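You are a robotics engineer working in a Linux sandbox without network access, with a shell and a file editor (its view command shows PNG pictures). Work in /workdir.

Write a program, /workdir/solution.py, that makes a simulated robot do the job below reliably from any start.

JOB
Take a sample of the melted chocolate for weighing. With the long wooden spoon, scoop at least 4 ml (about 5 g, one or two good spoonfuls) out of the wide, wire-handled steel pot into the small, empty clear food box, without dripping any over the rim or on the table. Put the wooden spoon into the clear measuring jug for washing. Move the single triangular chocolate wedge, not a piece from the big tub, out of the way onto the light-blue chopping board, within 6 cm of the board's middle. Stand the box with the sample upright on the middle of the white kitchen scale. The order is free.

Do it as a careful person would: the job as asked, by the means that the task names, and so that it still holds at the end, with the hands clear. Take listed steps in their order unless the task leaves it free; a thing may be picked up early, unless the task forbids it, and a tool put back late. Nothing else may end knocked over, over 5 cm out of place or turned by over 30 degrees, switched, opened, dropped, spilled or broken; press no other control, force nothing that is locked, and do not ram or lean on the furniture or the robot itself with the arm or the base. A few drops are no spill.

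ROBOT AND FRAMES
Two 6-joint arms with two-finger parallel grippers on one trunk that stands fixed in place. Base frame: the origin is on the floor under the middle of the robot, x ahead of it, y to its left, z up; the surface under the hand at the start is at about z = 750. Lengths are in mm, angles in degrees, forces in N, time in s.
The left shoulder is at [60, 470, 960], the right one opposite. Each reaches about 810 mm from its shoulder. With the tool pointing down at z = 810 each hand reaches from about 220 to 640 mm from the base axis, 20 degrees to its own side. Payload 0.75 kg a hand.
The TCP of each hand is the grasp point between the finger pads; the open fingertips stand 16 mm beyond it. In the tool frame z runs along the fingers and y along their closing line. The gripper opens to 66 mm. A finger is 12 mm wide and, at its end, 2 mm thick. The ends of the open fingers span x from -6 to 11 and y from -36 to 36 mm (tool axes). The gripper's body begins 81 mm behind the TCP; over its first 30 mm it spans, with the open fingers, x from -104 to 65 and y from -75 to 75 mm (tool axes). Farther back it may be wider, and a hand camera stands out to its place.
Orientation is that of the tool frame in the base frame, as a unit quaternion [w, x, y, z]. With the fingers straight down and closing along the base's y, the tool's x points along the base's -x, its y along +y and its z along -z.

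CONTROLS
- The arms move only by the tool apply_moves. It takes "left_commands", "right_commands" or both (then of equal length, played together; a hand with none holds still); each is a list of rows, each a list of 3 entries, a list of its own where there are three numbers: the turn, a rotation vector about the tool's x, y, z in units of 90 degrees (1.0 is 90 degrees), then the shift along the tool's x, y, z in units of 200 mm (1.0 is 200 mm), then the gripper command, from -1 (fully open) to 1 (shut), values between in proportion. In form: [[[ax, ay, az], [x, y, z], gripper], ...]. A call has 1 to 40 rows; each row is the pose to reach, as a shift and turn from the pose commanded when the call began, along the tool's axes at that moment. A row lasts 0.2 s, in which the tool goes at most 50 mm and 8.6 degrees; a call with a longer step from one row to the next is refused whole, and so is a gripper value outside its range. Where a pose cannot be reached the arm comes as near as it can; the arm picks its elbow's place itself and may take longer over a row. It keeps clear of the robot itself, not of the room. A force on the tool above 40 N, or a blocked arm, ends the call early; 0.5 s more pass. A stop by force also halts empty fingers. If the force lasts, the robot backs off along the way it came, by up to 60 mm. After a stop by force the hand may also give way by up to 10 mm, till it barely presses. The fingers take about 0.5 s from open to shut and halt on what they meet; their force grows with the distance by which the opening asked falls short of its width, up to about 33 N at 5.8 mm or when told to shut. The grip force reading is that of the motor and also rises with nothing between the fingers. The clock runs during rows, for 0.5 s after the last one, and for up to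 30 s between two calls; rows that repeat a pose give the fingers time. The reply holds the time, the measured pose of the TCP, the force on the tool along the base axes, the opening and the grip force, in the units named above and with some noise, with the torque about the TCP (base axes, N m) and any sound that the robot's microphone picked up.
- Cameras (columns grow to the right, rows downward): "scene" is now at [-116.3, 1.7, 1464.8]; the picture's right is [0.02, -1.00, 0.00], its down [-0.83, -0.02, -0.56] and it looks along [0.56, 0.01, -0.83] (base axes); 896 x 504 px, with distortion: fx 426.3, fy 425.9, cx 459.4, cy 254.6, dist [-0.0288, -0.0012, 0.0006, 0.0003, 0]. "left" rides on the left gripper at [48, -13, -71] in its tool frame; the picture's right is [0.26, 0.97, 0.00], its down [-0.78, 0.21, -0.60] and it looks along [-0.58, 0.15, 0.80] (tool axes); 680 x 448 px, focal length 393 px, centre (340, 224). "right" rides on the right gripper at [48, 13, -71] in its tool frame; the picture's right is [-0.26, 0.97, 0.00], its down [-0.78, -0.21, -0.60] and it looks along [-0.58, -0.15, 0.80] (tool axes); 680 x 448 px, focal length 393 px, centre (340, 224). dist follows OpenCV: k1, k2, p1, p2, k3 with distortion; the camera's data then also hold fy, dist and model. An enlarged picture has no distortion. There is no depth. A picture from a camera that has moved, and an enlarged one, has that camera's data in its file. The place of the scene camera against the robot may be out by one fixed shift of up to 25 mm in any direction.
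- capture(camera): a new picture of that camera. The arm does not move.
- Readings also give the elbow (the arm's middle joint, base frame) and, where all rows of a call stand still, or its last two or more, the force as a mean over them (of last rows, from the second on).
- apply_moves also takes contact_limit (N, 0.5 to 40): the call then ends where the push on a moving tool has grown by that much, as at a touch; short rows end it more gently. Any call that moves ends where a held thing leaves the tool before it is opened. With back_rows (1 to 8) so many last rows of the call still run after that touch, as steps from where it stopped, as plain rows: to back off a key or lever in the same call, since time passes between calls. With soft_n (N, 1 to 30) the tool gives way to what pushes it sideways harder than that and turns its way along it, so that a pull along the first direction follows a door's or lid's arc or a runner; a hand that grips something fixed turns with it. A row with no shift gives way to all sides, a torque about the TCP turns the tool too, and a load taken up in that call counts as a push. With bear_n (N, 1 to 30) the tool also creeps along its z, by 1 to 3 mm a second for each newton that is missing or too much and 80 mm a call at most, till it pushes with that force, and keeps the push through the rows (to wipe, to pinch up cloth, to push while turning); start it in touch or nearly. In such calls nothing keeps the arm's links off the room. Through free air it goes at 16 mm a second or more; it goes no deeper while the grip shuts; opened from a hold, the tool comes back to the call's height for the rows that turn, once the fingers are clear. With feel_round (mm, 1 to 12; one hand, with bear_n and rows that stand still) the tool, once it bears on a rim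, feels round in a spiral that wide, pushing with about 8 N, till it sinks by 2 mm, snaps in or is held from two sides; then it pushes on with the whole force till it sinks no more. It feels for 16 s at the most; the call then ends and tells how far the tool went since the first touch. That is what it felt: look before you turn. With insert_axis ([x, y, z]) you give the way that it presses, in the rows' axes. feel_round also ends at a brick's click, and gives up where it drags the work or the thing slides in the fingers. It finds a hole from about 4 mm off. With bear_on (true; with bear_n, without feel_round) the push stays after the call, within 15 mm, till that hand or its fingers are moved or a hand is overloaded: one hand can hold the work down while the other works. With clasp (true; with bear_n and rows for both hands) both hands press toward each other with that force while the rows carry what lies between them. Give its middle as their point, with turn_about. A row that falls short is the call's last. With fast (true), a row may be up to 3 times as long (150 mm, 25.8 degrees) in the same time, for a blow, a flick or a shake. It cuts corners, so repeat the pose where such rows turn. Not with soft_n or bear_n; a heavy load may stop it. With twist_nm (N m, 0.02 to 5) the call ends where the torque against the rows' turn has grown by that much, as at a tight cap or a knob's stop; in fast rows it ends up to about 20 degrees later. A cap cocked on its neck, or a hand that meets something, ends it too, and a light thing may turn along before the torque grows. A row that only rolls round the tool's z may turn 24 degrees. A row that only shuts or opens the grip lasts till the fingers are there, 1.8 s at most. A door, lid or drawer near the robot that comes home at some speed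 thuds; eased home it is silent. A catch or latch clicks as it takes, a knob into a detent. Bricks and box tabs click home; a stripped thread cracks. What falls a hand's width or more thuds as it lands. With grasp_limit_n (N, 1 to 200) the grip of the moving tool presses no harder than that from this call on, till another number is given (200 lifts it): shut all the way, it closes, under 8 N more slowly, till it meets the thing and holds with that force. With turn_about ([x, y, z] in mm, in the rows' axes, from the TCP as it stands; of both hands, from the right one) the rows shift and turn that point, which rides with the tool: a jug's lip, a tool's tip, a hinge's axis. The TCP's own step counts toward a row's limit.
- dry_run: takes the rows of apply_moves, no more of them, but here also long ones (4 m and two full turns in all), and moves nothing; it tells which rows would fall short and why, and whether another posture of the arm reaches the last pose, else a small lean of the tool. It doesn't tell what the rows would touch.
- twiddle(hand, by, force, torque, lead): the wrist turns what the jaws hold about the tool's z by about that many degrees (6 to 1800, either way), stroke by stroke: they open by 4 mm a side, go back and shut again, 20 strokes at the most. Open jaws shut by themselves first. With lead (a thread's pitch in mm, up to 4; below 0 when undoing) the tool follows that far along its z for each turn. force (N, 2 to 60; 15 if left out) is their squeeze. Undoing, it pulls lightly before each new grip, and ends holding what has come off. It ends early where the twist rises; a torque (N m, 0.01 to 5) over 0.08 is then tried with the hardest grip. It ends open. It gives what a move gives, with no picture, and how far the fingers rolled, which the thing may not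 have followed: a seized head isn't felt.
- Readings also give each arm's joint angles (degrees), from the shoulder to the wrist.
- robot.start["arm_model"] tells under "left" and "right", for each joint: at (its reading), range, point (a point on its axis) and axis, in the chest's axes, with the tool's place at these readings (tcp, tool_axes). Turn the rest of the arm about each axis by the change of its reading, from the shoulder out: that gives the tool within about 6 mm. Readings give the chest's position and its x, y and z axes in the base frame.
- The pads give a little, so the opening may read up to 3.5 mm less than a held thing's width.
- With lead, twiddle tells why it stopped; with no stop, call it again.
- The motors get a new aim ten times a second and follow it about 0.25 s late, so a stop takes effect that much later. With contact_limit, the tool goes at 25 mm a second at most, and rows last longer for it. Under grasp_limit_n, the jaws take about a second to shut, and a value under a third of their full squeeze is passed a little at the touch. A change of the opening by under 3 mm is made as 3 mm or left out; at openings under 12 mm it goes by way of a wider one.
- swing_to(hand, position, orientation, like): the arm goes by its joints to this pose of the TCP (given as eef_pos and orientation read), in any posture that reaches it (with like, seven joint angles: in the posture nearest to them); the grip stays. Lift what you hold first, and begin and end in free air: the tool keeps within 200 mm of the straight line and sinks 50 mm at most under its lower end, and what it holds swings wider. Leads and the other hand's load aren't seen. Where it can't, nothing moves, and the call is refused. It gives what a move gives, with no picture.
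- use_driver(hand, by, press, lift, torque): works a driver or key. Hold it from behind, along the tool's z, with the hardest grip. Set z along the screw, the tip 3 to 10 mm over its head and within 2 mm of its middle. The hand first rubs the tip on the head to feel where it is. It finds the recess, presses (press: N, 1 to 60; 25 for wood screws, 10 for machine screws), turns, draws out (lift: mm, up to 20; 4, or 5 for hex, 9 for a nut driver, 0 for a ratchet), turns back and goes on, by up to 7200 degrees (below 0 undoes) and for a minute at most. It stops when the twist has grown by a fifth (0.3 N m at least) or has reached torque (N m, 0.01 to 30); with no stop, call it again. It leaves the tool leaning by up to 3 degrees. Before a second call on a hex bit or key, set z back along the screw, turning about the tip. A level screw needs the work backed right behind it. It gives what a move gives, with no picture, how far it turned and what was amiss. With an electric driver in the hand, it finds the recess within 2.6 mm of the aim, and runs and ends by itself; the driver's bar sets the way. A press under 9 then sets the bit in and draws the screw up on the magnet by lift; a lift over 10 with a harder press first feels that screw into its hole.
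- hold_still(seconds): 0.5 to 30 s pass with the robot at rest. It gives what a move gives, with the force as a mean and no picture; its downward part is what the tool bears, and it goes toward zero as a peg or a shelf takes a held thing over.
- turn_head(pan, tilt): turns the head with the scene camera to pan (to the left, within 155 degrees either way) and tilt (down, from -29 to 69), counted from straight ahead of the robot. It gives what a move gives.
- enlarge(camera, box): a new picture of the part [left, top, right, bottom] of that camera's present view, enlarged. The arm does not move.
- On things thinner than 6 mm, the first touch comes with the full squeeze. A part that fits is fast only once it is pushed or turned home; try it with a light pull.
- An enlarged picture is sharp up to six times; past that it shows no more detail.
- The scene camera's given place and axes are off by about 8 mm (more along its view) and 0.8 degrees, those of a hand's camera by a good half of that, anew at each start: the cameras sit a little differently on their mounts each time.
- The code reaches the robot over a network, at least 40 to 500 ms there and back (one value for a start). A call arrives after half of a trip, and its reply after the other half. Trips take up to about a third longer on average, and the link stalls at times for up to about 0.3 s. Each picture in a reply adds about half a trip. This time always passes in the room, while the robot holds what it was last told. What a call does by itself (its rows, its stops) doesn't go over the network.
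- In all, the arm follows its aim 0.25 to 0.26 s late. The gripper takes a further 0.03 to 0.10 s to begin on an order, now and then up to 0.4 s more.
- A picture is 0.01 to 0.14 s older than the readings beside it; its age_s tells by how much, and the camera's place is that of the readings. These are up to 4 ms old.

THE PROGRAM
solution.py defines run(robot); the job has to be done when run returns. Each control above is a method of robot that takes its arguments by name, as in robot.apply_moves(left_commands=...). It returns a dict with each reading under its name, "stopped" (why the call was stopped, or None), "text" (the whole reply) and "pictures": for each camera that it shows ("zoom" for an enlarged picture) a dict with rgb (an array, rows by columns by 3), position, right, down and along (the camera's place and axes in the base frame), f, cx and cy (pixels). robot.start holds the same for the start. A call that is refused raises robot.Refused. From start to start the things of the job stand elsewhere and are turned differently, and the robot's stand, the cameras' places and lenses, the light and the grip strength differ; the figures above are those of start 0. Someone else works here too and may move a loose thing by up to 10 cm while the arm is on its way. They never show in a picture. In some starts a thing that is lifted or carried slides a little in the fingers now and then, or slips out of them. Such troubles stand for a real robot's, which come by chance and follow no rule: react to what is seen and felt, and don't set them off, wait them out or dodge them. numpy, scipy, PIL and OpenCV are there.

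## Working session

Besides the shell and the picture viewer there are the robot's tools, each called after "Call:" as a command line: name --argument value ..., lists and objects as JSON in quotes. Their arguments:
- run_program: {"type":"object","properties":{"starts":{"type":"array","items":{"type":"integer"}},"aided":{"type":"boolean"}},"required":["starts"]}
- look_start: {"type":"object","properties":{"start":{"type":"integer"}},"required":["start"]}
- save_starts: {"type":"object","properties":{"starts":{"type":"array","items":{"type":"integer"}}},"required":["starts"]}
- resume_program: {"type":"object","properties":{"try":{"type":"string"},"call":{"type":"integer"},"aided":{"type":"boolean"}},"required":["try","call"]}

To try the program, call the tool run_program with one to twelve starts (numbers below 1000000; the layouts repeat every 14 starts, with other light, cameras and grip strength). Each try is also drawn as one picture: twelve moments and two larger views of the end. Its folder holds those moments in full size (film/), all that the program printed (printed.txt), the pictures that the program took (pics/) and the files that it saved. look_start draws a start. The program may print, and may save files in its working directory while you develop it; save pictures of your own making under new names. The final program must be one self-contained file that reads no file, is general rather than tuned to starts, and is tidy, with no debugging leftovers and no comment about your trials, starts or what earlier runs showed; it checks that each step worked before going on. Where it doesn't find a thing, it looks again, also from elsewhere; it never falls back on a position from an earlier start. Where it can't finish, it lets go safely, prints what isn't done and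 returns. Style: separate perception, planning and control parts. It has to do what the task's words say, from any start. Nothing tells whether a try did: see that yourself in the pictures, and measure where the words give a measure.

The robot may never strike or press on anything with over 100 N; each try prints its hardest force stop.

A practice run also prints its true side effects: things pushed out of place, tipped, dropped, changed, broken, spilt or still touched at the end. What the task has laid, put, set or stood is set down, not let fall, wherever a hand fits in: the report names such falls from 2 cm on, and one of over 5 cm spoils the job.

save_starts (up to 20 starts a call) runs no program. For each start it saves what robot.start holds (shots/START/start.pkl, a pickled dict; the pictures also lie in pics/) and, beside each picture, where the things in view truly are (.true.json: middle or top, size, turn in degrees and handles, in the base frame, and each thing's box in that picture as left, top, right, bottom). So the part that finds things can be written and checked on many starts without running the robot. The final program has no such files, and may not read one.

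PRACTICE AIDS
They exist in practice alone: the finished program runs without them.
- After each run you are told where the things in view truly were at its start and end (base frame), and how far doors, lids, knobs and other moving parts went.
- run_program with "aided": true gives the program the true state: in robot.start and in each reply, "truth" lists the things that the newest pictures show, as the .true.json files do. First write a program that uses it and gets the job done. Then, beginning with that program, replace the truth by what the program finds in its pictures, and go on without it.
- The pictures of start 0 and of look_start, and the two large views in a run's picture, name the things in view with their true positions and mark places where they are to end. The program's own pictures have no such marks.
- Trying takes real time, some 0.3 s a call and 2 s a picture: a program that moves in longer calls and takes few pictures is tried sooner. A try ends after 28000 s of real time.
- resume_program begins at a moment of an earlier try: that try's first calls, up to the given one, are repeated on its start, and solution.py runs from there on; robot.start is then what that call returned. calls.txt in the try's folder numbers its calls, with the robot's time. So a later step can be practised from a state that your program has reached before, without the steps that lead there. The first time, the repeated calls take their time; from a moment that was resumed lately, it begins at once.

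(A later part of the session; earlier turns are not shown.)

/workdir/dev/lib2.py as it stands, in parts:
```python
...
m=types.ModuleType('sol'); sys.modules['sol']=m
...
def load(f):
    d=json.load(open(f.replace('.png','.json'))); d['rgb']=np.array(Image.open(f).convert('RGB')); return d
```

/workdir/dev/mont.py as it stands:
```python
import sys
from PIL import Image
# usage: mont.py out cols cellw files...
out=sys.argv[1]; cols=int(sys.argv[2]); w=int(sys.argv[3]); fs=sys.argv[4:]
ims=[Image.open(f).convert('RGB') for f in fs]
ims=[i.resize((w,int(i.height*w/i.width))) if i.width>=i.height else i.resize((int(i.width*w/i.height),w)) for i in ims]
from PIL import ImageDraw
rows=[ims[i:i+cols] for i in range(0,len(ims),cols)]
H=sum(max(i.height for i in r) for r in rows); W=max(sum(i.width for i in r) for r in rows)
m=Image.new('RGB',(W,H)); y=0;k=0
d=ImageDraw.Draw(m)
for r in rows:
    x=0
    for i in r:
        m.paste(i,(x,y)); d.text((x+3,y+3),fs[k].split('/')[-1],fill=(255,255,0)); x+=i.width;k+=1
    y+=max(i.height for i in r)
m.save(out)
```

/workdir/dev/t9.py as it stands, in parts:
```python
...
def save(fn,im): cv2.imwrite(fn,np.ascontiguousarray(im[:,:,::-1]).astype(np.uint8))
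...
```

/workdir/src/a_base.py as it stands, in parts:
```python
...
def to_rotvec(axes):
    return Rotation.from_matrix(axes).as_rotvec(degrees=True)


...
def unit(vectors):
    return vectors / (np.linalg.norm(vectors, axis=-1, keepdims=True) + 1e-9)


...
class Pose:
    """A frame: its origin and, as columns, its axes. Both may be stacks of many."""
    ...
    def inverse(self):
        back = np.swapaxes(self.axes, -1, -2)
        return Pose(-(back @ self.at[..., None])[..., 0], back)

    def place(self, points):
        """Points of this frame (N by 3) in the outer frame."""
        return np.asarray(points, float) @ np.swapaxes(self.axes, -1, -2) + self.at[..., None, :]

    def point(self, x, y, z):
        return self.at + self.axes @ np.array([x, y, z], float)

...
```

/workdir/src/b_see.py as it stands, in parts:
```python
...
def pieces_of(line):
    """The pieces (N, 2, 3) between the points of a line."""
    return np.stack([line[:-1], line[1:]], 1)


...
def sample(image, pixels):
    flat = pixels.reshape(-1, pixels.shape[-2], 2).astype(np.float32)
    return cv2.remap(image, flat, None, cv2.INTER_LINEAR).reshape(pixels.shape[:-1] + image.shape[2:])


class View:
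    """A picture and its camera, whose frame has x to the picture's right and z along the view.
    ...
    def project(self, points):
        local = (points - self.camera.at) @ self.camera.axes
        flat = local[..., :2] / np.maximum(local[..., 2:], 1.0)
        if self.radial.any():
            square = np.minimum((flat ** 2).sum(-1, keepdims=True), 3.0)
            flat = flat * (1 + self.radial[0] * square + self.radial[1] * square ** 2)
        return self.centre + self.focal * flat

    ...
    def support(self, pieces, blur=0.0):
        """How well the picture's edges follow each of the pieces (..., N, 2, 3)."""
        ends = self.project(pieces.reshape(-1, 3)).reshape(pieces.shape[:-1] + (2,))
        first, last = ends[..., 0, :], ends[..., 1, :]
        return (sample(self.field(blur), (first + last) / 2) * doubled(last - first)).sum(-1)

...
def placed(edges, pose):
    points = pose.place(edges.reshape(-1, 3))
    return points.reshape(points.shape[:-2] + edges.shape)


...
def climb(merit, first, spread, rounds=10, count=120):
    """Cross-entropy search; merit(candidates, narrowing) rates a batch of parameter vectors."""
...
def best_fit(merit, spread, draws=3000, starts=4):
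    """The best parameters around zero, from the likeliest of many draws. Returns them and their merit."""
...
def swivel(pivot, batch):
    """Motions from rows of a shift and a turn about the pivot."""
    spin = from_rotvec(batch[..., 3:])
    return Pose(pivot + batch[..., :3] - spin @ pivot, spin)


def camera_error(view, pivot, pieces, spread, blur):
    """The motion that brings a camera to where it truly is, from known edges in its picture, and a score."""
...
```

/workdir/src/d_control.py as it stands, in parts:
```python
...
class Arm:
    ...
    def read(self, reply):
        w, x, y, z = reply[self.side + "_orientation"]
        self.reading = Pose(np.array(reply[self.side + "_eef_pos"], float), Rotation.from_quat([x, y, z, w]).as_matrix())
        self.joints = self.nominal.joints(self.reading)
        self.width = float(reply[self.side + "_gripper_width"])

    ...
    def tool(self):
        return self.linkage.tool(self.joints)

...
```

```bash
cd /workdir; cat dev/hook.py; cat dev/ed.py; cat dev/lib2.py; cat dev/replay.py; ls dev data runs; nproc
```

```text
# ==== development hook ====
import sys, pickle as _pk, time as _tm, traceback as _tb
np.set_printoptions(precision=1, suppress=True, linewidth=220)
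class _Log:
    def __init__(s, robot): s._r = robot; s.start = robot.start; s.Refused = robot.Refused; s.truth = {}; s.t = 0; s.n = 0; s.pics = []; s._note(robot.start)
    def _note(s, r):
        for t in r.get('truth', []) or []: s.truth[t['name'] + ('' if 'centre' in t else '_top')] = t
        if 'time_s' in r: s.t = r['time_s']
        s.pics = (s.pics + list((r.get('pictures') or {}).values()))[-2:]
        for l in r.get('text', '').split('\n'):
            if 'sound' in l or 'heard' in l or 'short' in l: _say('   >>', l[:200], log=s)
    def __getattr__(s, k):
        f = getattr(s._r, k)
        def g(**kw):
            r = f(**kw); s.n += 1; s._note(r); _REC.append((k, kw, _slim(r)))
            sd = 'left' if 'left_commands' in kw or kw.get('hand') == 'left' else 'right'
            if 'time_s' in r: open('log.txt', 'a').write(f"{s.n} {s.t} {k} {sd} rows {len(kw.get(sd + '_commands', []))} {({a: b for a, b in kw.items() if 'commands' not in a and a not in ('position', 'orientation', 'like', 'hand')})} p {r[sd + '_eef_pos']} F {r[sd + '_force']} w {r[sd + '_gripper_width']} {r[sd + '_finger_force']} {r['stopped'] or ''} | {' '.join(l for l in r['text'].splitlines() if not l.startswith(('left', 'right', 'chest', 'head', 'time', 'truth')))[:260]}\n")
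            return r
        return g
_L = None; _REC = []; _J = []; _S = []
def _slim(r): return dict(r, pictures={c: {a: b for a, b in p.items() if a != 'rgb'} for c, p in (r.get('pictures') or {}).items()})
def _wrap(cls, name, after, before=None):
    f = getattr(cls, name)
    def g(s, *a, **k):
        b = before(s, *a, **k) if before else None
        r = f(s, *a, **k); after(s, b if before else r, *a, **k); return r
    setattr(cls, name, g)
def _wrapf(name, after):
    f = globals()[name]
    def g(*a, **k):
        r = f(*a, **k); after(r, *a, **k); return r
    globals()[name] = g
def _say(*a, log=None): l = log or _L; print(f'[{l.n} {l.t:.0f}s]', *a, file=open('say.txt', 'a'))
def _tr(name): t = _L.truth.get(name, {}); return (t.get('centre'), t.get('yaw'), t.get('tilt')) if t else ''
_wrap(Job, '__init__', lambda s, r, *a: _J.append(s))
_wrapf('camera_error', lambda r, *a, **k: _S.append(round(r[1], 2)))
_wrapf('held_spoon', lambda r, *a, **k: _S.extend(f'{x.score:.2f}/{x.seen:.1f}' for x in r))
_wrapf('spoonful_area', lambda r, *a: _say('SPOONFUL', r))
_wrapf('puddle_area', lambda r, *a: _say('PUDDLE', r))
_wrapf('leaning_spoon_score', lambda r, *a: _say('LEANING', round(r, 2)))
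_wrap(Scene, 'align', lambda s, r, arm, thing, *a: _say('align', arm.side, thing.name, _S[-2:], 'tool-read', arm.tool.at - arm.reading.at, to_rotvec(arm.tool.axes @ arm.reading.axes.T)))
_wrap(Scene, 'find', lambda s, r, th, *a, **k: _say('find', th.name, r.at, round(r.yaw), _tr(th.name)))
_wrap(Eyes, 'set_up_side', lambda s, r, *a, **k: _say('side', _S[-2:]))
_wrap(Arm, 'touch_down', lambda s, r, *a: _say('touch', s.side, s.reading.at, 'tool', s.tool.at))
_wrap(Handler, 'take', lambda s, r, th, *a, **k: _say('took', th.name, 'w', s.arm.width, 'q', s.arm.joints.round(), 'tool in thing', s.arm.in_hand.inverse().at, 'z', s.arm.in_hand.inverse().axes[:, 2].round(2).tolist(), _tr(th.name)))
def _true_pot():
    t = _L.truth['melting pot']; return t['centre'] + turn(2, t['yaw']) @ [0, 37, 0]
def _look(s, b, vessel, *a, **k):
    exp, n = b; now = s.spoon(); tip = lambda p: p.point(SPOON_TIP, 0, 6); rel = attitude(now.yaw).T @ (tip(now) - s.things[vessel].at)
    extra = ''
    if 'wooden spoon' in _L.truth:
        t = _L.truth['wooden spoon']; off = (s.things[POT].at - _true_pot()) * [1, 1, 0]
        extra = f"err {now.point(0, 0, 8) - off - t['centre']} true tilt {t['tilt']}"
    _say('look', vessel.name[-3:], *_S[n:], 'surprise', tip(now) - tip(exp), 'tip', rel, f'pitch {now.pitch:.1f} tilt {np.degrees(np.arccos(now.axes[2, 2])):.0f}', extra, 'hold', s.arm.belief.state[9:].round())
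_wrap(Sampler, 'look_at_spoon', _look, lambda s, *a: (s.spoon(), len(_S)))
_wrap(Handler, 'set_down', lambda s, b, t: _say('set down', t.at, 'was', b), lambda s, t: _tr(s.arm.held.name))
_rec = Job.recover
def _recover(s): _say('TROUBLE', repr(sys.exc_info()[1]), [f.name for f in _tb.extract_tb(sys.exc_info()[2]) if f.name not in ('g', '<lambda>', 'attempt', 'step')], {k[-5:]: _tr(k) for k in ('wooden spoon', 'chocolate wedge', 'food box', 'measuring jug', 'melting pot')}); _rec(s)
Job.recover = _recover
_run = run
def run(robot):
    global _L
    _L = _Log(robot); t0 = _tm.time()
    try: _run(_L)
    except Exception: _tb.print_exc()
    try:
        sc = _J[0].scene; sc.table_views(); sc.eyes.area(sc.things[SCALE].at, (125, 100), 60)
    finally:
        _pk.dump((_slim(robot.start), _REC), open('calls.pkl', 'wb'))
        _say('end', f'{_tm.time() - t0:.0f}s real')
def sub(f,*pairs):
    f='/workdir/'+f; s=open(f).read()
    for a,b in pairs:
        assert s.count(a)==1,(f,a,s.count(a)); s=s.replace(a,b)
    open(f,'w').write(s)
def between(f,a,b,new):
    f='/workdir/'+f; s=open(f).read(); i=s.index(a); j=s.index(b,i); open(f,'w').write(s[:i]+new+s[j:])
import sys, json, glob, os, pickle, numpy as np, cv2
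from PIL import Image
import types
m=types.ModuleType('sol'); sys.modules['sol']=m
exec(compile(''.join(open(f'/workdir/src/{n}.py').read() for n in ('a_base','b_see','c_plan','d_control')),'sol','exec'),m.__dict__)
globals().update({k:v for k,v in m.__dict__.items() if not k.startswith('__')})
np.set_printoptions(precision=2, suppress=True, linewidth=200)
def load(f):
    d=json.load(open(f.replace('.png','.json'))); d['rgb']=np.array(Image.open(f).convert('RGB')); return d
"""usage: replay.py rundir [hooks]; runs the built solution against the recorded replies"""
import sys,pickle,glob,os,numpy as np
from PIL import Image
class Diverged(BaseException): pass
class Replay:
    class Refused(Exception): pass
    def __init__(s,d):
        s.start,s.calls=pickle.load(open(d+'/calls.pkl','rb')); s.files=[f for f in sorted(glob.glob(d+'/pics/*.png')) if not os.path.basename(f).startswith('000')]
        s.k=0; fi=0
        for k,kw,r in s.calls:
            for c,p in r['pictures'].items(): p['file']=s.files[fi]; fi+=1
    def __getattr__(s,name):
        def g(**kw):
            # pictures keep the sequence in step; extra or missing moves are skipped over
            pic=name in('capture','enlarge')
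            while s.k<len(s.calls) and pic and s.calls[s.k][0] not in('capture','enlarge'): s.k+=1
            if s.k>=len(s.calls): raise Diverged('end')
            k,kw0,r=s.calls[s.k]
            if pic:
                if k!=name or kw0['camera']!=kw['camera']: raise Diverged(f'{s.k} {k} {kw0} vs {name} {kw}')
                s.k+=1; return dict(r,pictures={c:dict(p,rgb=np.array(Image.open(p['file']).convert('RGB'))) for c,p in r['pictures'].items()})
            if k in('capture','enlarge'): return next(r for k,_,r in s.calls[s.k::-1] if 'left_eef_pos' in r)
            s.k+=1; return r
        return g
if __name__=='__main__':
    d=os.path.abspath(sys.argv[1]); src=open('/workdir/solution.py').read()+''.join(open(f'/workdir/dev/{h}.py').read() for h in sys.argv[2:])
    os.makedirs('/tmp/rp',exist_ok=True); os.chdir('/tmp/rp'); os.system('rm -f *'); g={'__name__':'x'}
    import types; m=types.ModuleType('x'); sys.modules['x']=m; exec(compile(src,'solution.py','exec'),m.__dict__)
    try: m.run(Replay(d))
    except Diverged as e: print('diverged',e)
    print(open('say.txt').read())
data:
looks_019_start15.pkl
looks_021_start14.pkl
looks_021_start25.pkl
looks_023_start15.pkl
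looks_024_start25.pkl
looks_025_start16.pkl
looks_026_start15.pkl
looks_027_start28.pkl
looks_027_start33.pkl
looks_027_start34.pkl
looks_027_start36.pkl
tracks_027_start28.pkl
tracks_027_start39.pkl

dev:
cal.pkl
cal0.py
deep.py
draw.py
ed.py
exp1.py
exp2.py
exp3.py
exp4.py
exp5.py
hook.py
lib0.py
lib1.py
lib2.py
mklooks.py
mktracks.py
mont.py
nosample.py
nowedge.py
ps.py
replay.py
showlooks.py
showtracks.py
simplan.py
t1.py
t2.py
t3.py
t4.py
t5.py
t6.py
t7.py
t8.py
t9.py
tlook.py
tlook2.py
tlook3.py
truths.py
viz.py

runs:
002_start0
003_start0
004_start0
005_start0
006_start0
007_start0
007_start1
008_start0
009_start0
010_start0
011_start0
011_start2
011_start3
011_start9
012_start14
012_start15
012_start16
012_start17
012_start18
012_start19
012_start20
012_start21
012_start22
012_start23
012_start24
012_start25
013_start14
014_start14
014_start16
015_start16
016_start16
017_start16
018_start15
018_start16
019_start15
020_start15
020_start26
021_start14
021_start20
021_start25
022_start15
023_start15
024_start25
025_start16
026_start15
027_start28
027_start33
027_start34
027_start36
027_start39
2
```

```bash
cd /workdir; ls shots shots/0 shots/0/pics; cat shots/0/pics/000_left.json; python3 dev/mont.py /tmp/m.png 2 900 shots/0/pics/000_left.png shots/0/pics/000_right.png shots/5/pics/000_left.png shots/5/pics/000_right.png
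```

```text
shots:
0
1
10
11
12
13
14
15
16
17
18
19
2
3
4
5
6
7
8
9

shots/0:
pics
start.pkl

shots/0/pics:
000_left.json
000_left.png
000_left.true.json
000_right.json
000_right.png
000_right.true.json
000_scene.json
000_scene.png
000_scene.true.json
{"position": [214.1, 111.9, 1152.6], "right": [-0.2563, 0.9666, 0.0109], "down": [0.7781, 0.1996, 0.5955], "along": [0.5734, 0.1611, -0.8033], "f": 393.0, "cx": 340.0, "cy": 224.0, "age_s": 0.026}
```

View /tmp/m.png

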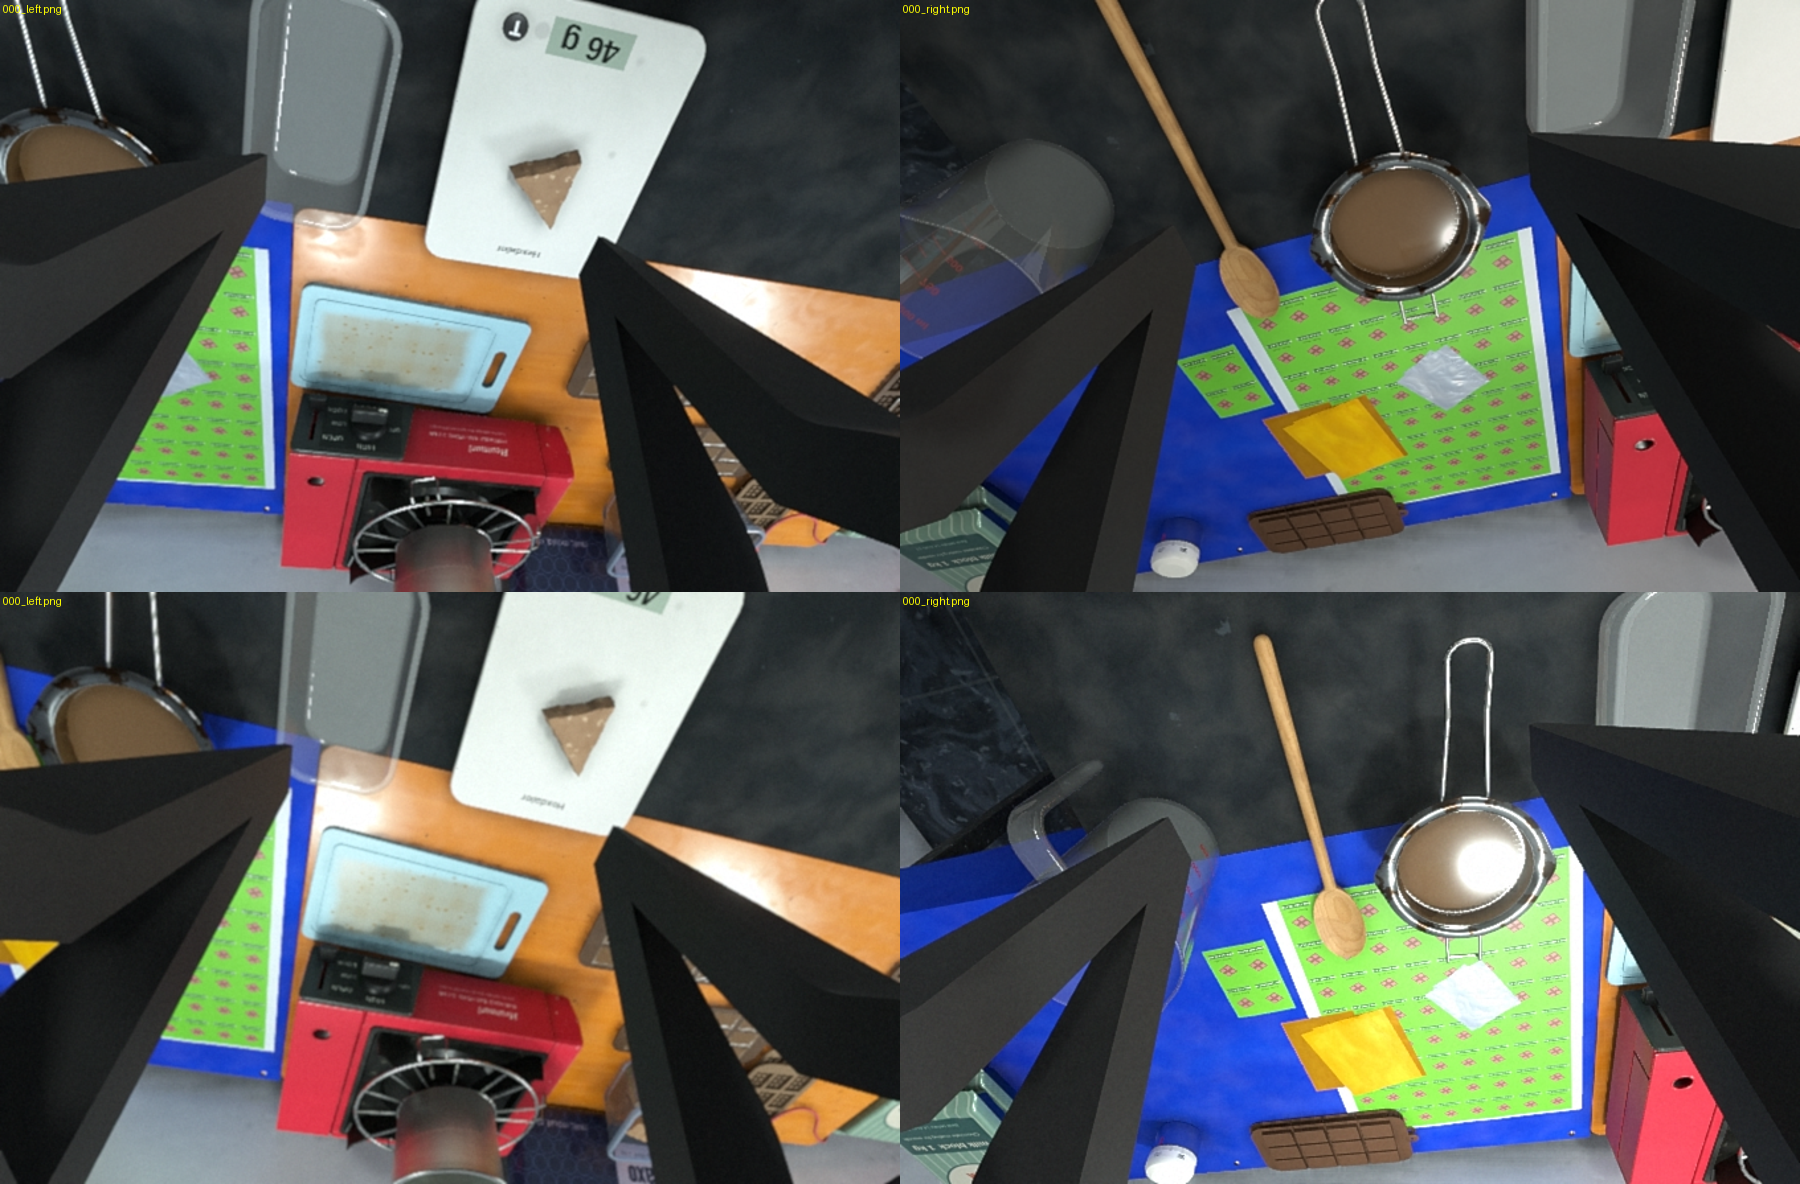

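```bash
cd /workdir; cat > dev/fing.py <<'E'
exec(open('/workdir/dev/lib2.py').read())
from scipy.optimize import minimize
S=[]
for n in range(20):
    st=pickle.load(open(f'/workdir/shots/{n}/start.pkl','rb'))
    for side in ('left','right'):
        w,x,y,z=st[side+'_orientation']; tool=Pose(np.array(st[side+'_eef_pos']),Rotation.from_quat([x,y,z,w]).as_matrix())
        v=View(st['pictures'][side],tool.inverse()); S.append((n,side,v,st[side+'_gripper_width']))
for n,side,v,w in S[:12]: print(n,side,v.camera.at,v.focal,v.centre,w)
v=S[0][2]
def ray(u): return v.camera.axes@np.r_[(np.array(u)-v.centre)/v.focal,1]
def ony(u,y): r=ray(u); return v.camera.at+r*(y-v.camera.at[1])/r[1]
for u in ((201,117),(201,151),(43,446),(0,138)): print(u,ony(u,-33))
for u in ((452.6,179),(438,208.5),(477,446),(680,295)): print(u,ony(u,33))
def model(p,half=33):
    a,zt,s,t,dx,dy,b=p
    out=[]
    for sg in (-1,1):
        y=sg*half
        L=lambda A,B,n: pieces_of(np.linspace(A,B,n))
        out+=[L([-a,y,zt],[b,y,zt],9), L([-a,y,zt],[-a-s*50,y,zt-50],16), L([b,y+sg*t,zt],[b+dx*32,y+sg*(t+dy*32),zt-32],14)]
    return np.vstack(out)
p=np.array([6,16,0.3,2,0.25,0.35,6.])
for it in range(5):
    E=[]
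    for n,side,v,w in S:
        e,sc=camera_error(v,v.camera.at,model(p),(3,3,3,.3,.3,.3),12.0); E.append((e,sc))
    sh=np.array([e.point(*v.camera.at)-v.camera.at for (e,sc),(n,side,v,w) in zip(E,S)])
    print(it,p,'score',np.round([np.min([s for _,s in E]),np.mean([s for _,s in E])],2),'mean',sh[::2].mean(0),sh[1::2].mean(0),'sd',sh.std(0))
    def merit(batch,nar):
        M=np.array([model(np.r_[b[0],16,b[1:]]) for b in batch])
        return sum(v.support((M-e.at)@e.axes,6*nar).mean(-1) for (e,sc),(n,side,v,w) in zip(E,S))
    b=climb(merit,np.delete(p,1),[.7,.04,.5,.05,.05,.7],8,60); p=np.r_[b[0],16,b[1:]]
for (e,sc),(n,side,v,w),s in zip(E,S,sh): print(n,side,round(sc,2),s,to_rotvec(e.axes))
ims=[]
for (e,sc),(n,side,v,w) in list(zip(E,S))[:12]:
    im=np.clip(v.rgb*1.4,0,255).astype(np.uint8).copy()
    for q in v.project(((model(p)-e.at)@e.axes).reshape(-1,3)): cv2.circle(im,(int(q[0]),int(q[1])),2,(255,0,0),-1)
    ims.append(im)
Image.fromarray(np.vstack([np.hstack(ims[i:i+3]) for i in (0,3,6)])).save('/tmp/m.png')
E
time python3 dev/fing.py
```

```text
0 left [ 48.   -13.18 -71.05] [393. 393.] [340. 224.] 66.0
0 right [ 47.3   12.59 -70.65] [393. 393.] [340. 224.] 66.0
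1 left [ 47.75 -12.84 -71.02] [393. 393.] [340. 224.] 65.9
1 right [ 47.4   12.95 -70.38] [393. 393.] [340. 224.] 65.9
2 left [ 48.17 -12.93 -71.12] [393. 393.] [340. 224.] 65.9
2 right [ 48.    12.09 -70.24] [393. 393.] [340. 224.] 65.9
3 left [ 48.14 -12.44 -70.97] [393. 393.] [340. 224.] 65.9
3 right [ 48.38  13.11 -70.6 ] [393. 393.] [340. 224.] 65.9
4 left [ 47.77 -12.93 -71.33] [393. 393.] [340. 224.] 66.1
4 right [ 47.5   12.35 -70.17] [393. 393.] [340. 224.] 66.1
5 left [ 48.05 -12.42 -71.22] [393. 393.] [340. 224.] 66.0
5 right [ 48.54  13.35 -70.58] [393. 393.] [340. 224.] 66.0
(201, 117) [ 10.75 -33.     7.29]
(201, 151) [  1.92 -33.     8.97]
(43, 446) [ -4.26 -33.   -51.04]
(0, 138) [ 30.77 -33.   -45.64]
(452.6, 179) [ 0.92 33.   27.6 ]
(438, 208.5) [-9.64 33.   27.42]
(477, 446) [-22.27  33.   -35.83]
(680, 295) [ 25.78  33.   -39.87]
0 [ 6.   16.    0.3   2.    0.25  0.35  6.  ] score [0.38 0.56] mean [-1.76 -3.15  0.88] [-2.39 -0.16  2.38] sd [3.6  4.57 4.72]
1 [ 6.53 16.    0.26  2.39  0.23  0.35  6.2 ] score [0.34 0.62] mean [-2.21 -3.15  1.83] [-2.34 -0.03  2.45] sd [3.8  4.49 5.11]
2 [ 7.41 16.    0.23  2.63  0.23  0.35  6.23] score [0.43 0.67] mean [-2.28 -3.19  1.56] [-2.51  0.    2.38] sd [3.89 4.4  5.21]
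3 [ 7.68 16.    0.21  3.39  0.23  0.34  5.98] score [0.48 0.69] mean [-2.84 -2.44  2.61] [-2.41  0.02  2.14] sd [4.08 3.99 5.51]
4 [ 7.71 16.    0.21  3.9   0.23  0.33  5.79] score [0.51 0.7 ] mean [-2.81 -2.4   2.48] [-2.32  0.07  1.98] sd [4.1  3.97 5.55]
0 left 0.81 [-1.63  4.58  6.26] [0.09 0.2  0.21]
0 right 0.57 [-3.    0.95  2.86] [ 0.21 -0.15 -0.2 ]
1 left 0.54 [-6.24 -1.19  7.84] [ 0.18  0.05 -0.39]
1 right 0.52 [ 5.56 -5.46 -5.12] [-0.04 -0.09  0.03]
2 left 0.76 [  2.32  -8.33 -11.99] [ 0.08 -0.52 -0.09]
2 right 0.51 [ -4.38  -3.92 -12.68] [ 0.32 -0.43 -0.06]
3 left 0.61 [-5.77 -0.28 12.35] [0.21 0.19 0.13]
3 right 0.7 [5.34 1.17 4.92] [ 0.13 -0.04  0.42]
4 left 0.66 [-8.34 -0.96  8.61] [ 0.22  0.   -0.14]
4 right 0.74 [-10.65   2.83   2.82] [-0.2  -0.08  0.16]
5 left 0.7 [ 0.09 -2.69 -2.38] [-0.18 -0.12 -0.29]
5 right 0.75 [-5.15 -1.19  0.28] [ 0.   -0.03  0.17]
6 left 0.64 [-6.15 -1.16  4.89] [-0.24  0.05  0.41]
6 right 0.81 [-3.39  2.29  5.59] [-0.16  0.08  0.03]
7 left 0.68 [ 3.97 -7.94 -4.95] [-0.13 -0.26  0.05]
7 right 0.79 [-1.14  5.14  9.71] [-0.31  0.29 -0.2 ]
8 left 0.69 [-5.9   5.22  1.81] [-0.01 -0.01  0.08]
8 right 0.81 [-3.71 -1.07  5.45] [ 0.02 -0.04  0.2 ]
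9 left 0.59 [ -1.58 -10.5   -3.9 ] [ 0.04 -0.04  0.15]
9 right 0.77 [ 2.79 -1.12  3.29] [-0.16  0.19  0.21]
10 left 0.74 [-0.41 -0.18 -6.67] [-0.41  0.17  0.33]
10 right 0.69 [ 0.13 -1.29 -1.56] [0.26 0.06 0.22]
11 left 0.74 [-0.28  1.04  5.39] [ 0.2   0.25 -0.05]
11 right 0.63 [-4.5   5.03 -1.44] [-0.17 -0.18  0.1 ]
12 left 0.77 [-7.32 -1.58  7.85] [ 0.47  0.04 -0.05]
12 right 0.64 [-7.1  -2.33  2.26] [ 0.29 -0.34 -0.18]
13 left 0.68 [-6.49 -1.24  6.2 ] [-0.07 -0.11 -0.18]
13 right 0.76 [-4.76 -4.28  5.25] [0.11 0.16 0.07]
14 left 0.7 [-4.12  0.38  5.2 ] [-0.06  0.32 -0.27]
14 right 0.81 [-7.78  0.77  2.59] [0.13 0.   0.14]
15 left 0.67 [-4.01  1.38  6.41] [ 0.19  0.13 -0.14]
15 right 0.66 [ 1.44  1.96 -2.4 ] [0.17 0.02 0.3 ]
16 left 0.53 [ -3.37 -10.38   2.59] [-0.14 -0.17  0.18]
16 right 0.67 [-4.62 -1.07 10.12] [ 0.19  0.15 -0.07]
17 left 0.58 [ 2.67 -9.69  0.37] [ 0.09 -0.05  0.22]
17 right 0.89 [-0.41 -1.78  4.13] [0.02 0.02 0.44]
18 left 0.82 [-1.02 -2.51  5.15] [ 0.31  0.09 -0.06]
18 right 0.63 [-7.65  1.6   6.28] [ 0.28 -0.11 -0.26]
19 left 0.74 [-2.59 -2.03 -1.36] [-0.48  0.08  0.53]
19 right 0.83 [ 6.57  3.18 -2.78] [ 0.27  0.08 -0.37]
real	0m17.568s
user	0m16.350s
sys	0m1.223s
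```

View /tmp/m.png

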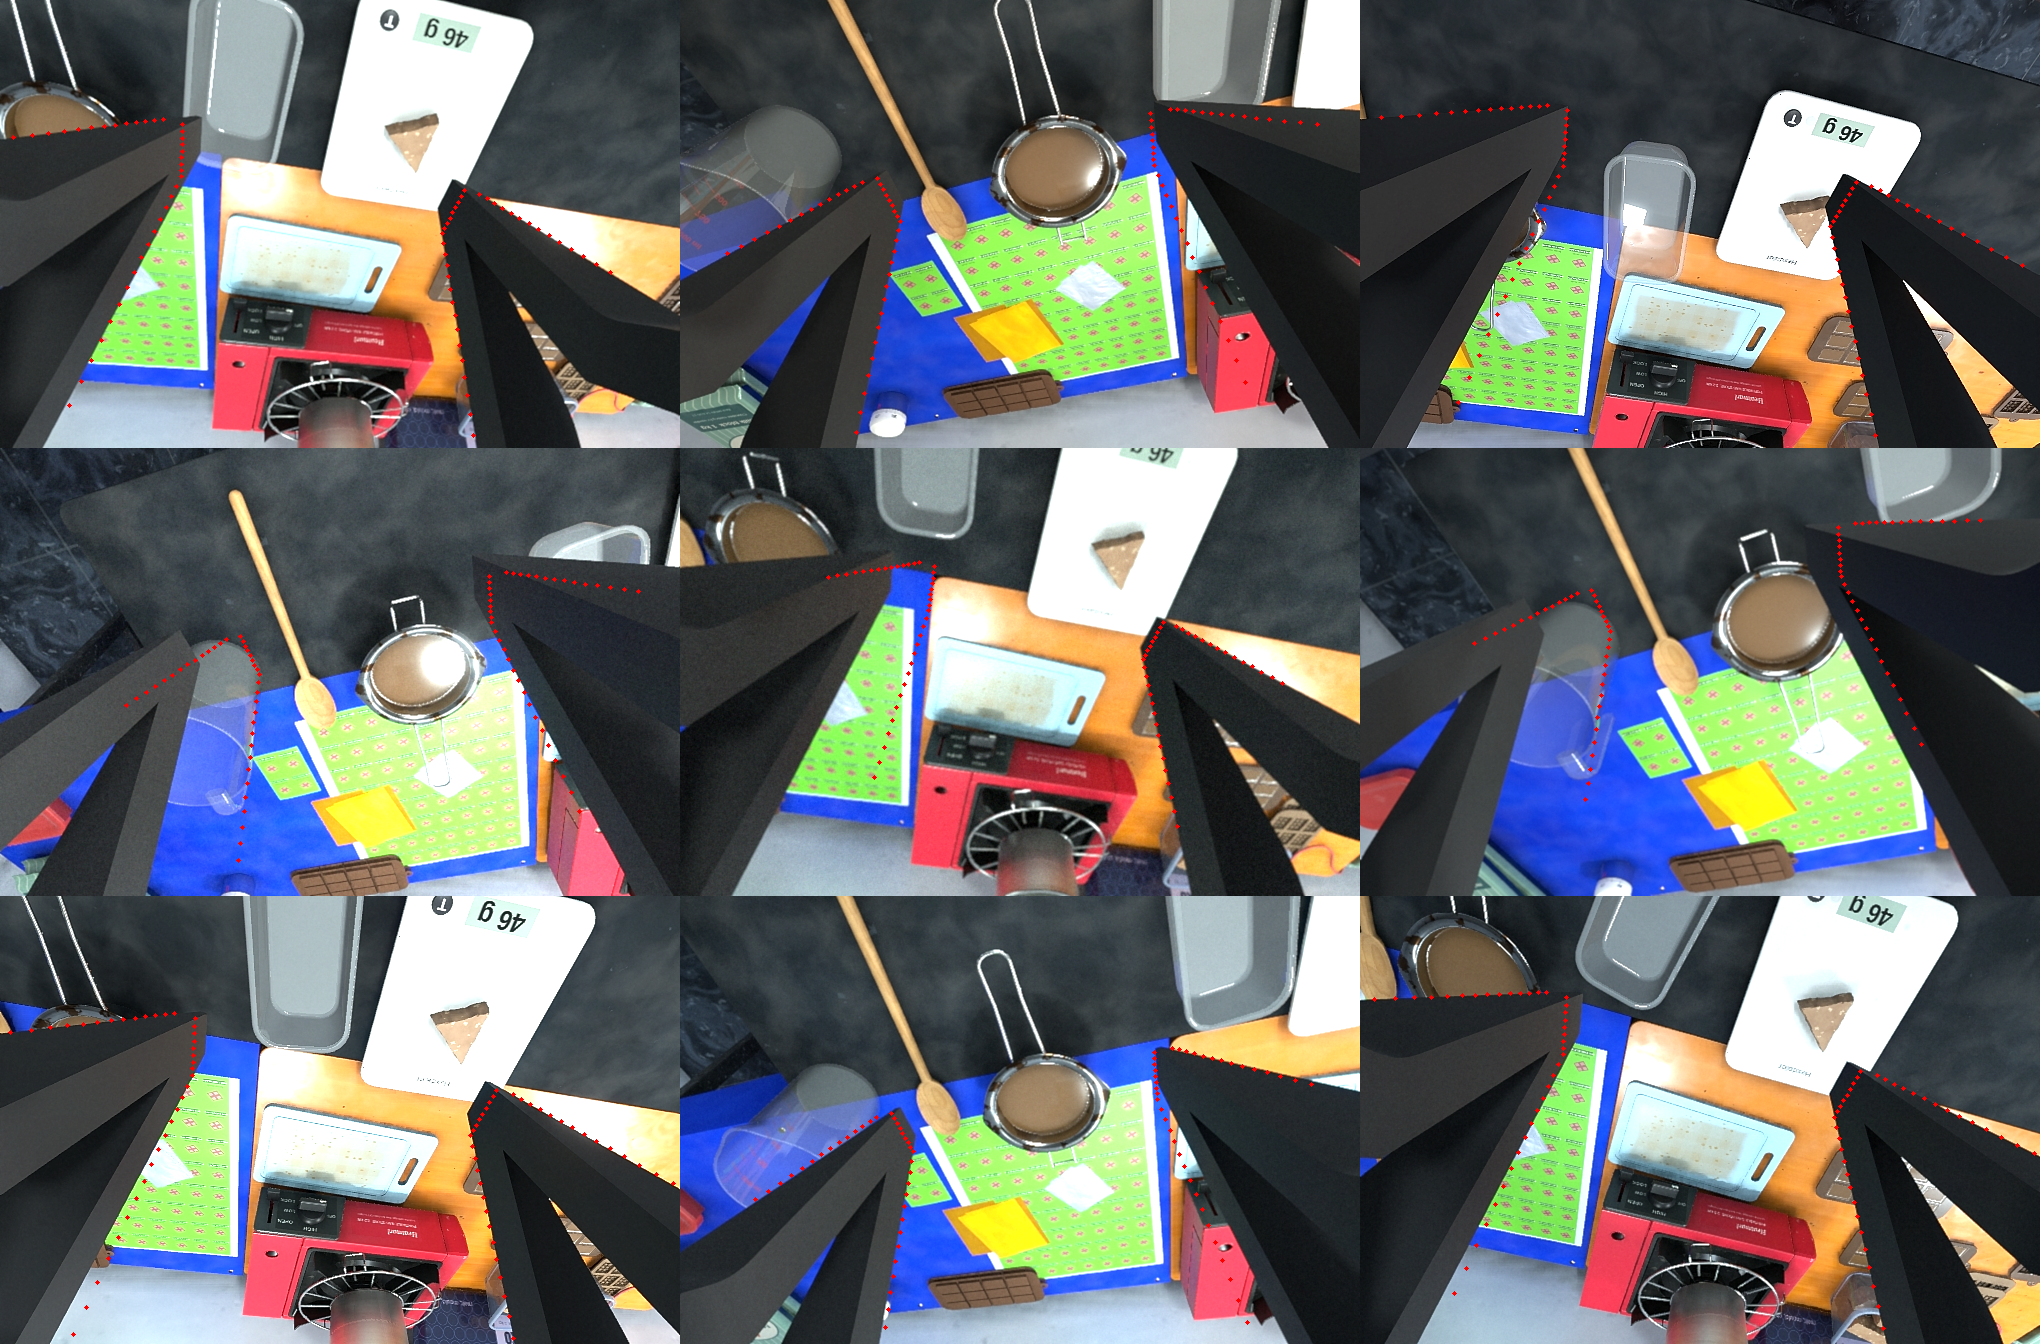

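```bash
cd /workdir; cat > dev/fing.py <<'E'
exec(open('/workdir/dev/lib2.py').read())
from scipy.optimize import least_squares
S=[]
for n in range(20):
    st=pickle.load(open(f'/workdir/shots/{n}/start.pkl','rb'))
    for side in ('left','right'):
        w,x,y,z=st[side+'_orientation']; tool=Pose(np.array(st[side+'_eef_pos']),Rotation.from_quat([x,y,z,w]).as_matrix())
        v=View(st['pictures'][side],tool.inverse()); S.append((n,side,v,st[side+'_gripper_width']))
k=900/680
M={0:[[(201,117),(201,151),(43,446),(0,138)],[(452.6,179),(438,208.5),(477,446),(680,295)]],
   1:[[(207,172),(222,201),(177,446),(0,277)],[(476,100),(477,140),(655,446),(680,108)]],
   10:np.array([[(292,745-592),(290,787-592),(80,1184-592),(0,771-592)],[(614,827-592),(595,864-592),(645,1184-592),(900,980-592)]])/k,
   11:np.array([[(1168-900,818-592),(1190-900,860-592),(1130-900,1184-592),(900-900,961-592)],[(1530-900,723-592),(1531-900,775-592),(1762-900,1184-592),(900,737-592)]])/k}
def pts(p,sg,half=33):
    a,b,s,sy,t,dx,dy=p; y=sg*half
    return np.array([[b,y,16],[-a,y,16],[-a-s*50,y+sg*sy*50,-34],[b,y+sg*t,16],[b+dx*32,y+sg*(t+dy*32),-16]])
def res(x):
    r=[]
    for j,(i,mm) in enumerate(M.items()):
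        v=S[i][2]; d=x[7+3*j:10+3*j]
        for sg,q in zip((-1,1),np.array(mm,float)):
            u=v.project(pts(x[:7],sg)-d)
            line=lambda A,B,Q: np.cross(np.r_[unit(B-A),0],np.r_[Q-A,0])[2]
            r+=[*(u[0]-q[0]),*(u[1]-q[1]),line(u[1],u[2],q[2]),line(u[3],u[4],q[3]),0.3*line(u[3],u[4],q[0])]
        r+=list(d/4)
    return np.r_[r,(x[0]-x[1])*2]
f=least_squares(res,np.r_[6,6,.3,0,1,.25,.35,np.zeros(12)]); print(f.x[:7],f.x[7:].reshape(-1,3),f.fun,sep='\n')
def model(p,half=33):
    out=[]
    for sg in (-1,1):
        P=pts(p,sg,half); L=lambda A,B,n: pieces_of(np.linspace(P[A],P[B],n))
        out+=[L(0,1,11),L(1,2,16),L(3,4,14)]
    return np.vstack(out)
p=f.x[:7]
for it in range(4):
    E=[camera_error(v,v.camera.at,model(p),(3,3,3,.3,.3,.3),12.0) for n,side,v,w in S]
    sh=np.array([e.point(*v.camera.at)-v.camera.at for (e,sc),(n,side,v,w) in zip(E,S)])
    print(it,p,'score',np.round([np.min([s for _,s in E]),np.mean([s for _,s in E])],2),'mean',sh[::2].mean(0),sh[1::2].mean(0),'sd',sh.std(0))
    def merit(batch,nar):
        MM=np.array([model(b) for b in batch])
        return sum(v.support((MM-e.at)@e.axes,6*nar).mean(-1) for (e,sc),(n,side,v,w) in zip(E,S))
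    p=climb(merit,p,[.5,.5,.02,.02,.4,.03,.03],10,80)
for (e,sc),(n,side,v,w),s in zip(E,S,sh): print(n,side,round(sc,2),s,to_rotvec(e.axes))
ims=[]
for (e,sc),(n,side,v,w) in list(zip(E,S))[:12]:
    im=np.clip(v.rgb*1.4,0,255).astype(np.uint8).copy()
    for q in v.project(((model(p)-e.at)@e.axes).reshape(-1,3)): cv2.circle(im,(int(q[0]),int(q[1])),2,(255,0,0),-1)
    ims.append(im)
Image.fromarray(np.vstack([np.hstack(ims[i:i+3]) for i in (0,3,6)])).resize((1530,1008)).save('/tmp/m.png')
E
time python3 dev/fing.py
```

```text
[ 4.68  4.77  0.48  0.15 -2.46  0.2   0.57]
[[ 0.33  2.58 -5.04]
 [-5.32 -1.41  0.4 ]
 [ 0.28 -1.22 -7.6 ]
 [-6.84 -1.51  1.15]]
[ 3.79  0.02  1.61  0.28 -2.86 -4.12  1.04  2.31 -0.85  2.63 -2.23  0.36 -8.71 -0.12  0.08  0.65 -1.26 -1.03 -3.09  0.26 -1.14  0.88 -2.61 -0.35  1.79  2.07  2.86  0.29 -2.45 -1.45 -1.51 -1.33 -0.35
  0.1   0.21  0.96 -1.2   2.64  0.14 -0.7   1.22 -0.57 -1.56 -0.51 -1.91  1.94 -0.56 -0.29  0.07 -0.31 -1.9   0.27 -0.72  0.32 -1.4   0.72 -4.47  0.46  0.31  3.26  1.82  2.48 -0.51 -0.34 -1.9  -1.71
 -0.38  0.29 -0.18]
0 [ 4.68  4.77  0.48  0.15 -2.46  0.2   0.57] score [0.39 0.87] mean [-4.14 -0.04 -0.35] [-2.91  0.37 -1.36] sd [3.87 2.7  4.32]
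1 [ 5.17  5.25  0.45  0.14 -2.15  0.17  0.6 ] score [0.38 0.92] mean [-4.22  0.02 -0.32] [-2.89  0.27 -1.18] sd [3.9  2.63 4.22]
2 [ 5.31  5.34  0.43  0.13 -1.65  0.15  0.62] score [0.39 0.95] mean [-4.22  0.09 -0.28] [-2.94  0.17 -1.1 ] sd [3.92 2.63 4.24]
3 [ 5.28  5.07  0.42  0.13 -0.64  0.16  0.6 ] score [0.4  0.98] mean [-4.24  0.13 -0.19] [-2.95  0.09 -1.04] sd [3.9  2.6  4.26]
0 left 1.1 [ 0.66  2.65 -4.57] [-0.28 -0.13 -0.15]
0 right 0.89 [-5.19 -0.81 -0.82] [-0.1   0.02  0.25]
1 left 0.83 [-6.17 -0.31  2.54] [-0.23  0.08  0.17]
1 right 0.93 [-8.19  2.26  8.37] [ 0.27 -0.08  0.29]
2 left 1.11 [-5.07 -0.16 -1.28] [-0.13 -0.29  0.15]
2 right 0.4 [-0.29 -3.15 -8.31] [ 0.18 -0.04 -0.12]
3 left 1.03 [-4.9  -1.35  4.99] [-0.13 -0.01  0.  ]
3 right 1.17 [5.14 0.16 1.23] [ 0.29 -0.01  0.08]
4 left 0.97 [-7.26 -2.32 -1.39] [-0.09  0.1   0.02]
4 right 1.08 [-12.02   1.31   0.18] [ 0.3   0.23 -0.28]
5 left 1.24 [-0.47 -1.35 -7.48] [-0.05  0.18 -0.04]
5 right 1.09 [-7.02 -1.35  0.89] [ 0.   -0.12  0.06]
6 left 1.08 [-6.8  -0.64  3.43] [-0.26 -0.   -0.18]
6 right 0.91 [-1.54  3.75 -3.8 ] [ 0.16  0.06 -0.19]
7 left 1.04 [-3.14 -1.06  2.98] [-0.15 -0.13 -0.22]
7 right 1.15 [0.43 6.56 0.98] [ 0.04  0.14 -0.31]
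8 left 0.81 [-4.69  3.87 -8.34] [-0.11  0.22 -0.25]
8 right 1.03 [-3.9  -2.79  1.57] [-0.05 -0.19 -0.22]
9 left 0.8 [-8.42 -1.    7.74] [ 0.13 -0.03  0.74]
9 right 0.75 [ 2.82 -2.74 -0.42] [ 0.43  0.04 -0.37]
10 left 1.12 [-2.71  3.18 -0.18] [-0.26 -0.   -0.05]
10 right 0.94 [ 1.09 -1.75 -9.38] [ 0.33  0.06 -0.1 ]
11 left 0.74 [-0.56  2.52  0.95] [-0.23  0.15  0.35]
11 right 0.48 [-1.09  6.22 -2.06] [ 0.01 -0.   -0.23]
12 left 1.02 [-6.36 -2.89 -1.23] [-0.03  0.07  0.05]
12 right 1.06 [-9.38 -3.72 -2.05] [0.2  0.07 0.22]
13 left 0.87 [-5.12 -2.2  -4.28] [-0.16  0.03  0.11]
13 right 0.96 [-3.1  -3.4  -4.63] [ 0.16 -0.03  0.07]
14 left 1.16 [-4.09  1.25  0.98] [-0.22  0.03 -0.11]
14 right 0.97 [-8.19 -0.6  -1.92] [ 0.09  0.05 -0.26]
15 left 1.04 [-2.35 -0.06 -3.31] [-0.14 -0.04 -0.21]
15 right 1.0 [-3.17 -0.94  5.89] [ 0.25  0.09 -0.21]
16 left 0.97 [-6.59 -0.77 -3.24] [-0.02  0.07 -0.24]
16 right 0.98 [-2.98  0.1   0.54] [ 0.33  0.07 -0.11]
17 left 1.01 [-5.13  4.09  4.38] [-0.1   0.06 -0.28]
17 right 1.18 [-0.02 -3.19 -1.38] [ 0.28 -0.07 -0.21]
18 left 0.91 [-1.47 -0.92  2.19] [-0.4   0.01  0.54]
18 right 1.14 [-8.97  3.19  3.35] [ 0.18  0.01 -0.07]
19 left 1.24 [-4.09  0.15  1.27] [-0.17  0.04 -0.06]
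19 right 0.79 [ 6.58  2.79 -8.97] [ 0.37 -0.02 -0.24]
real	0m14.979s
user	0m13.967s
sys	0m1.184s
```

```bash
cd /workdir; cat > dev/fing2.py <<'E'
exec(open('/workdir/dev/lib2.py').read())
from scipy.optimize import least_squares
S=[]
for n in range(20):
    st=pickle.load(open(f'/workdir/shots/{n}/start.pkl','rb'))
    for side in ('left','right'):
        w,x,y,z=st[side+'_orientation']; tool=Pose(np.array(st[side+'_eef_pos']),Rotation.from_quat([x,y,z,w]).as_matrix())
        v=View(st['pictures'][side],tool.inverse()); S.append((n,side,v,st[side+'_gripper_width']))
def pts(p,sg,half=33):
    a,b,s,sy,t,dx,dy,zt,yo=p; y=sg*(half+yo)
    return np.array([[b,y,zt],[-a,y,zt],[-a-s*50,y+sg*sy*50,zt-50],[b,y+sg*t,zt],[b+dx*32,y+sg*(t+dy*32),zt-32]])
def model(p,half=33):
    out=[]
    for sg in (-1,1):
        P=pts(p,sg,half); L=lambda A,B,n: pieces_of(np.linspace(P[A],P[B],n))
        out+=[L(0,1,9),L(1,2,16),L(3,4,14)]
    return np.vstack(out)
p=np.array([1.8,8.6,.42,.13,0,.16,.6,16.5,0])
def errs(v,M):
    def merit(batch,nar): return v.support(placed(M,swivel(v.camera.at,batch).inverse()),14*max(nar,.1)).mean(-1)
    b,s=best_fit(merit,(4,3,4,.3,.3,.3),6000,6); return b,s
for it in range(3):
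    E=[errs(v,model(p)) for n,side,v,w in S]; B=np.array([b for b,s in E])
    print(it,p,'score',np.round(np.sort([s for _,s in E])[:4],2),np.mean([s for _,s in E]),'mean',B[::2].mean(0),B[1::2].mean(0),'sd',B.std(0))
    # measure the true edge beside each piece, then adjust all together
    obs=[]
    for (b,s),(n,side,v,w) in zip(E,S):
        u=v.project(placed(model(p),swivel(v.camera.at,b).inverse()).reshape(-1,3)).reshape(-1,2,2); mid=u.mean(1); d=unit(u[:,1]-u[:,0]); nrm=d[:,::-1]*[1,-1]
        t=np.arange(-6,6.1,.25); g=cv2.GaussianBlur(v.rgb,(0,0),1.0)
        prof=sample(g,mid[:,None]+t[None,:,None]*nrm[:,None]); gr=np.linalg.norm(prof[:,4:]-prof[:,:-4],axis=-1); k=gr.argmax(1)
        ok=(gr.max(1)>5)&(k>0)&(k<gr.shape[1]-1)&(mid>3).all(1)&(mid<[676,444]).all(1)&(s>.6)
        obs.append((ok,mid+t[k+2][:,None]*nrm,nrm))
    def res(x):
        M=model(x[:9]).mean(1); r=[]
        for j,((ok,q,nrm),(n,side,v,w)) in enumerate(zip(obs,S)):
            b=x[9+6*j:15+6*j]; r+=[((v.project(swivel(v.camera.at,b).inverse().place(M))-q)*nrm).sum(1)[ok],b/[3,3,3,.3,.3,.3]]
        return np.concatenate(r)
    f=least_squares(res,np.r_[p,B.ravel()],loss='soft_l1',max_nfev=12); p=f.x[:9]; print('rms',np.median(np.abs(f.fun)))
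B2=f.x[9:].reshape(-1,6); print(p); print('mean',B2[::2].mean(0),B2[1::2].mean(0),'sd',B2.std(0),'diff',np.abs(B2-B).mean(0),np.abs(B2-B).max(0))
print(pts(p,1,0))
ims=[]
for b,(n,side,v,w) in list(zip(B,S))[:12]:
    im=np.clip(v.rgb*1.4,0,255).astype(np.uint8).copy()
    for q in v.project(swivel(v.camera.at,b).inverse().place(model(p).reshape(-1,3))): cv2.circle(im,(int(q[0]),int(q[1])),2,(255,0,0),-1)
    ims.append(im)
Image.fromarray(np.vstack([np.hstack(ims[i:i+3]) for i in (0,3)])).resize((1530,672)).save('/tmp/m.png')
E
time python3 dev/fing2.py
```

```text
0 [ 1.8   8.6   0.42  0.13  0.    0.16  0.6  16.5   0.  ] score [0.45 0.46 0.71 0.73] 0.9807462687901694 mean [-0.95  0.6   1.86 -0.21 -0.04  0.09] [ 0.68  0.14 -0.58  0.25  0.02 -0.09] sd [4.1  2.85 4.51 0.3  0.14 0.26]
rms 0.22555150209344776
1 [-8.58 16.33  0.37  0.1   1.76  0.2   0.46 -1.49 -6.58] score [0.48 0.53 0.57 0.72] 1.0018652734856608 mean [-0.04  2.67 -0.6  -0.04 -0.01 -0.07] [ 1.45 -2.15 -3.07  0.04  0.01 -0.02] sd [3.31 3.34 4.18 0.19 0.14 0.19]
rms 0.2170736641087193
2 [-9.93 17.36  0.35  0.1   1.94  0.21  0.41 -3.3  -7.69] score [0.49 0.54 0.54 0.59] 0.9918496178983723 mean [-0.37  3.18  0.75  0.04  0.03 -0.05] [ 1.09 -2.68 -1.69  0.03  0.01 -0.  ] sd [3.27 3.63 4.11 0.17 0.16 0.18]
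rms 0.20662115392150449
[-9.49 17.    0.36  0.1   2.1   0.21  0.42 -2.21 -7.31]
mean [-0.27  2.64  0.36 -0.07 -0.02 -0.1 ] [ 0.79 -2.38 -0.37 -0.07  0.03 -0.03] sd [3.2  3.34 3.88 0.28 0.24 0.23] diff [0.42 0.58 1.15 0.14 0.13 0.14] [ 5.07  6.47 18.94  0.94  0.38  0.45]
[[ 17.    -7.31  -2.21]
 [  9.49  -7.31  -2.21]
 [ -8.45  -2.37 -52.21]
 [ 17.    -5.21  -2.21]
 [ 23.64   8.12 -34.21]]
real	0m27.123s
user	0m31.879s
sys	0m1.195s
```

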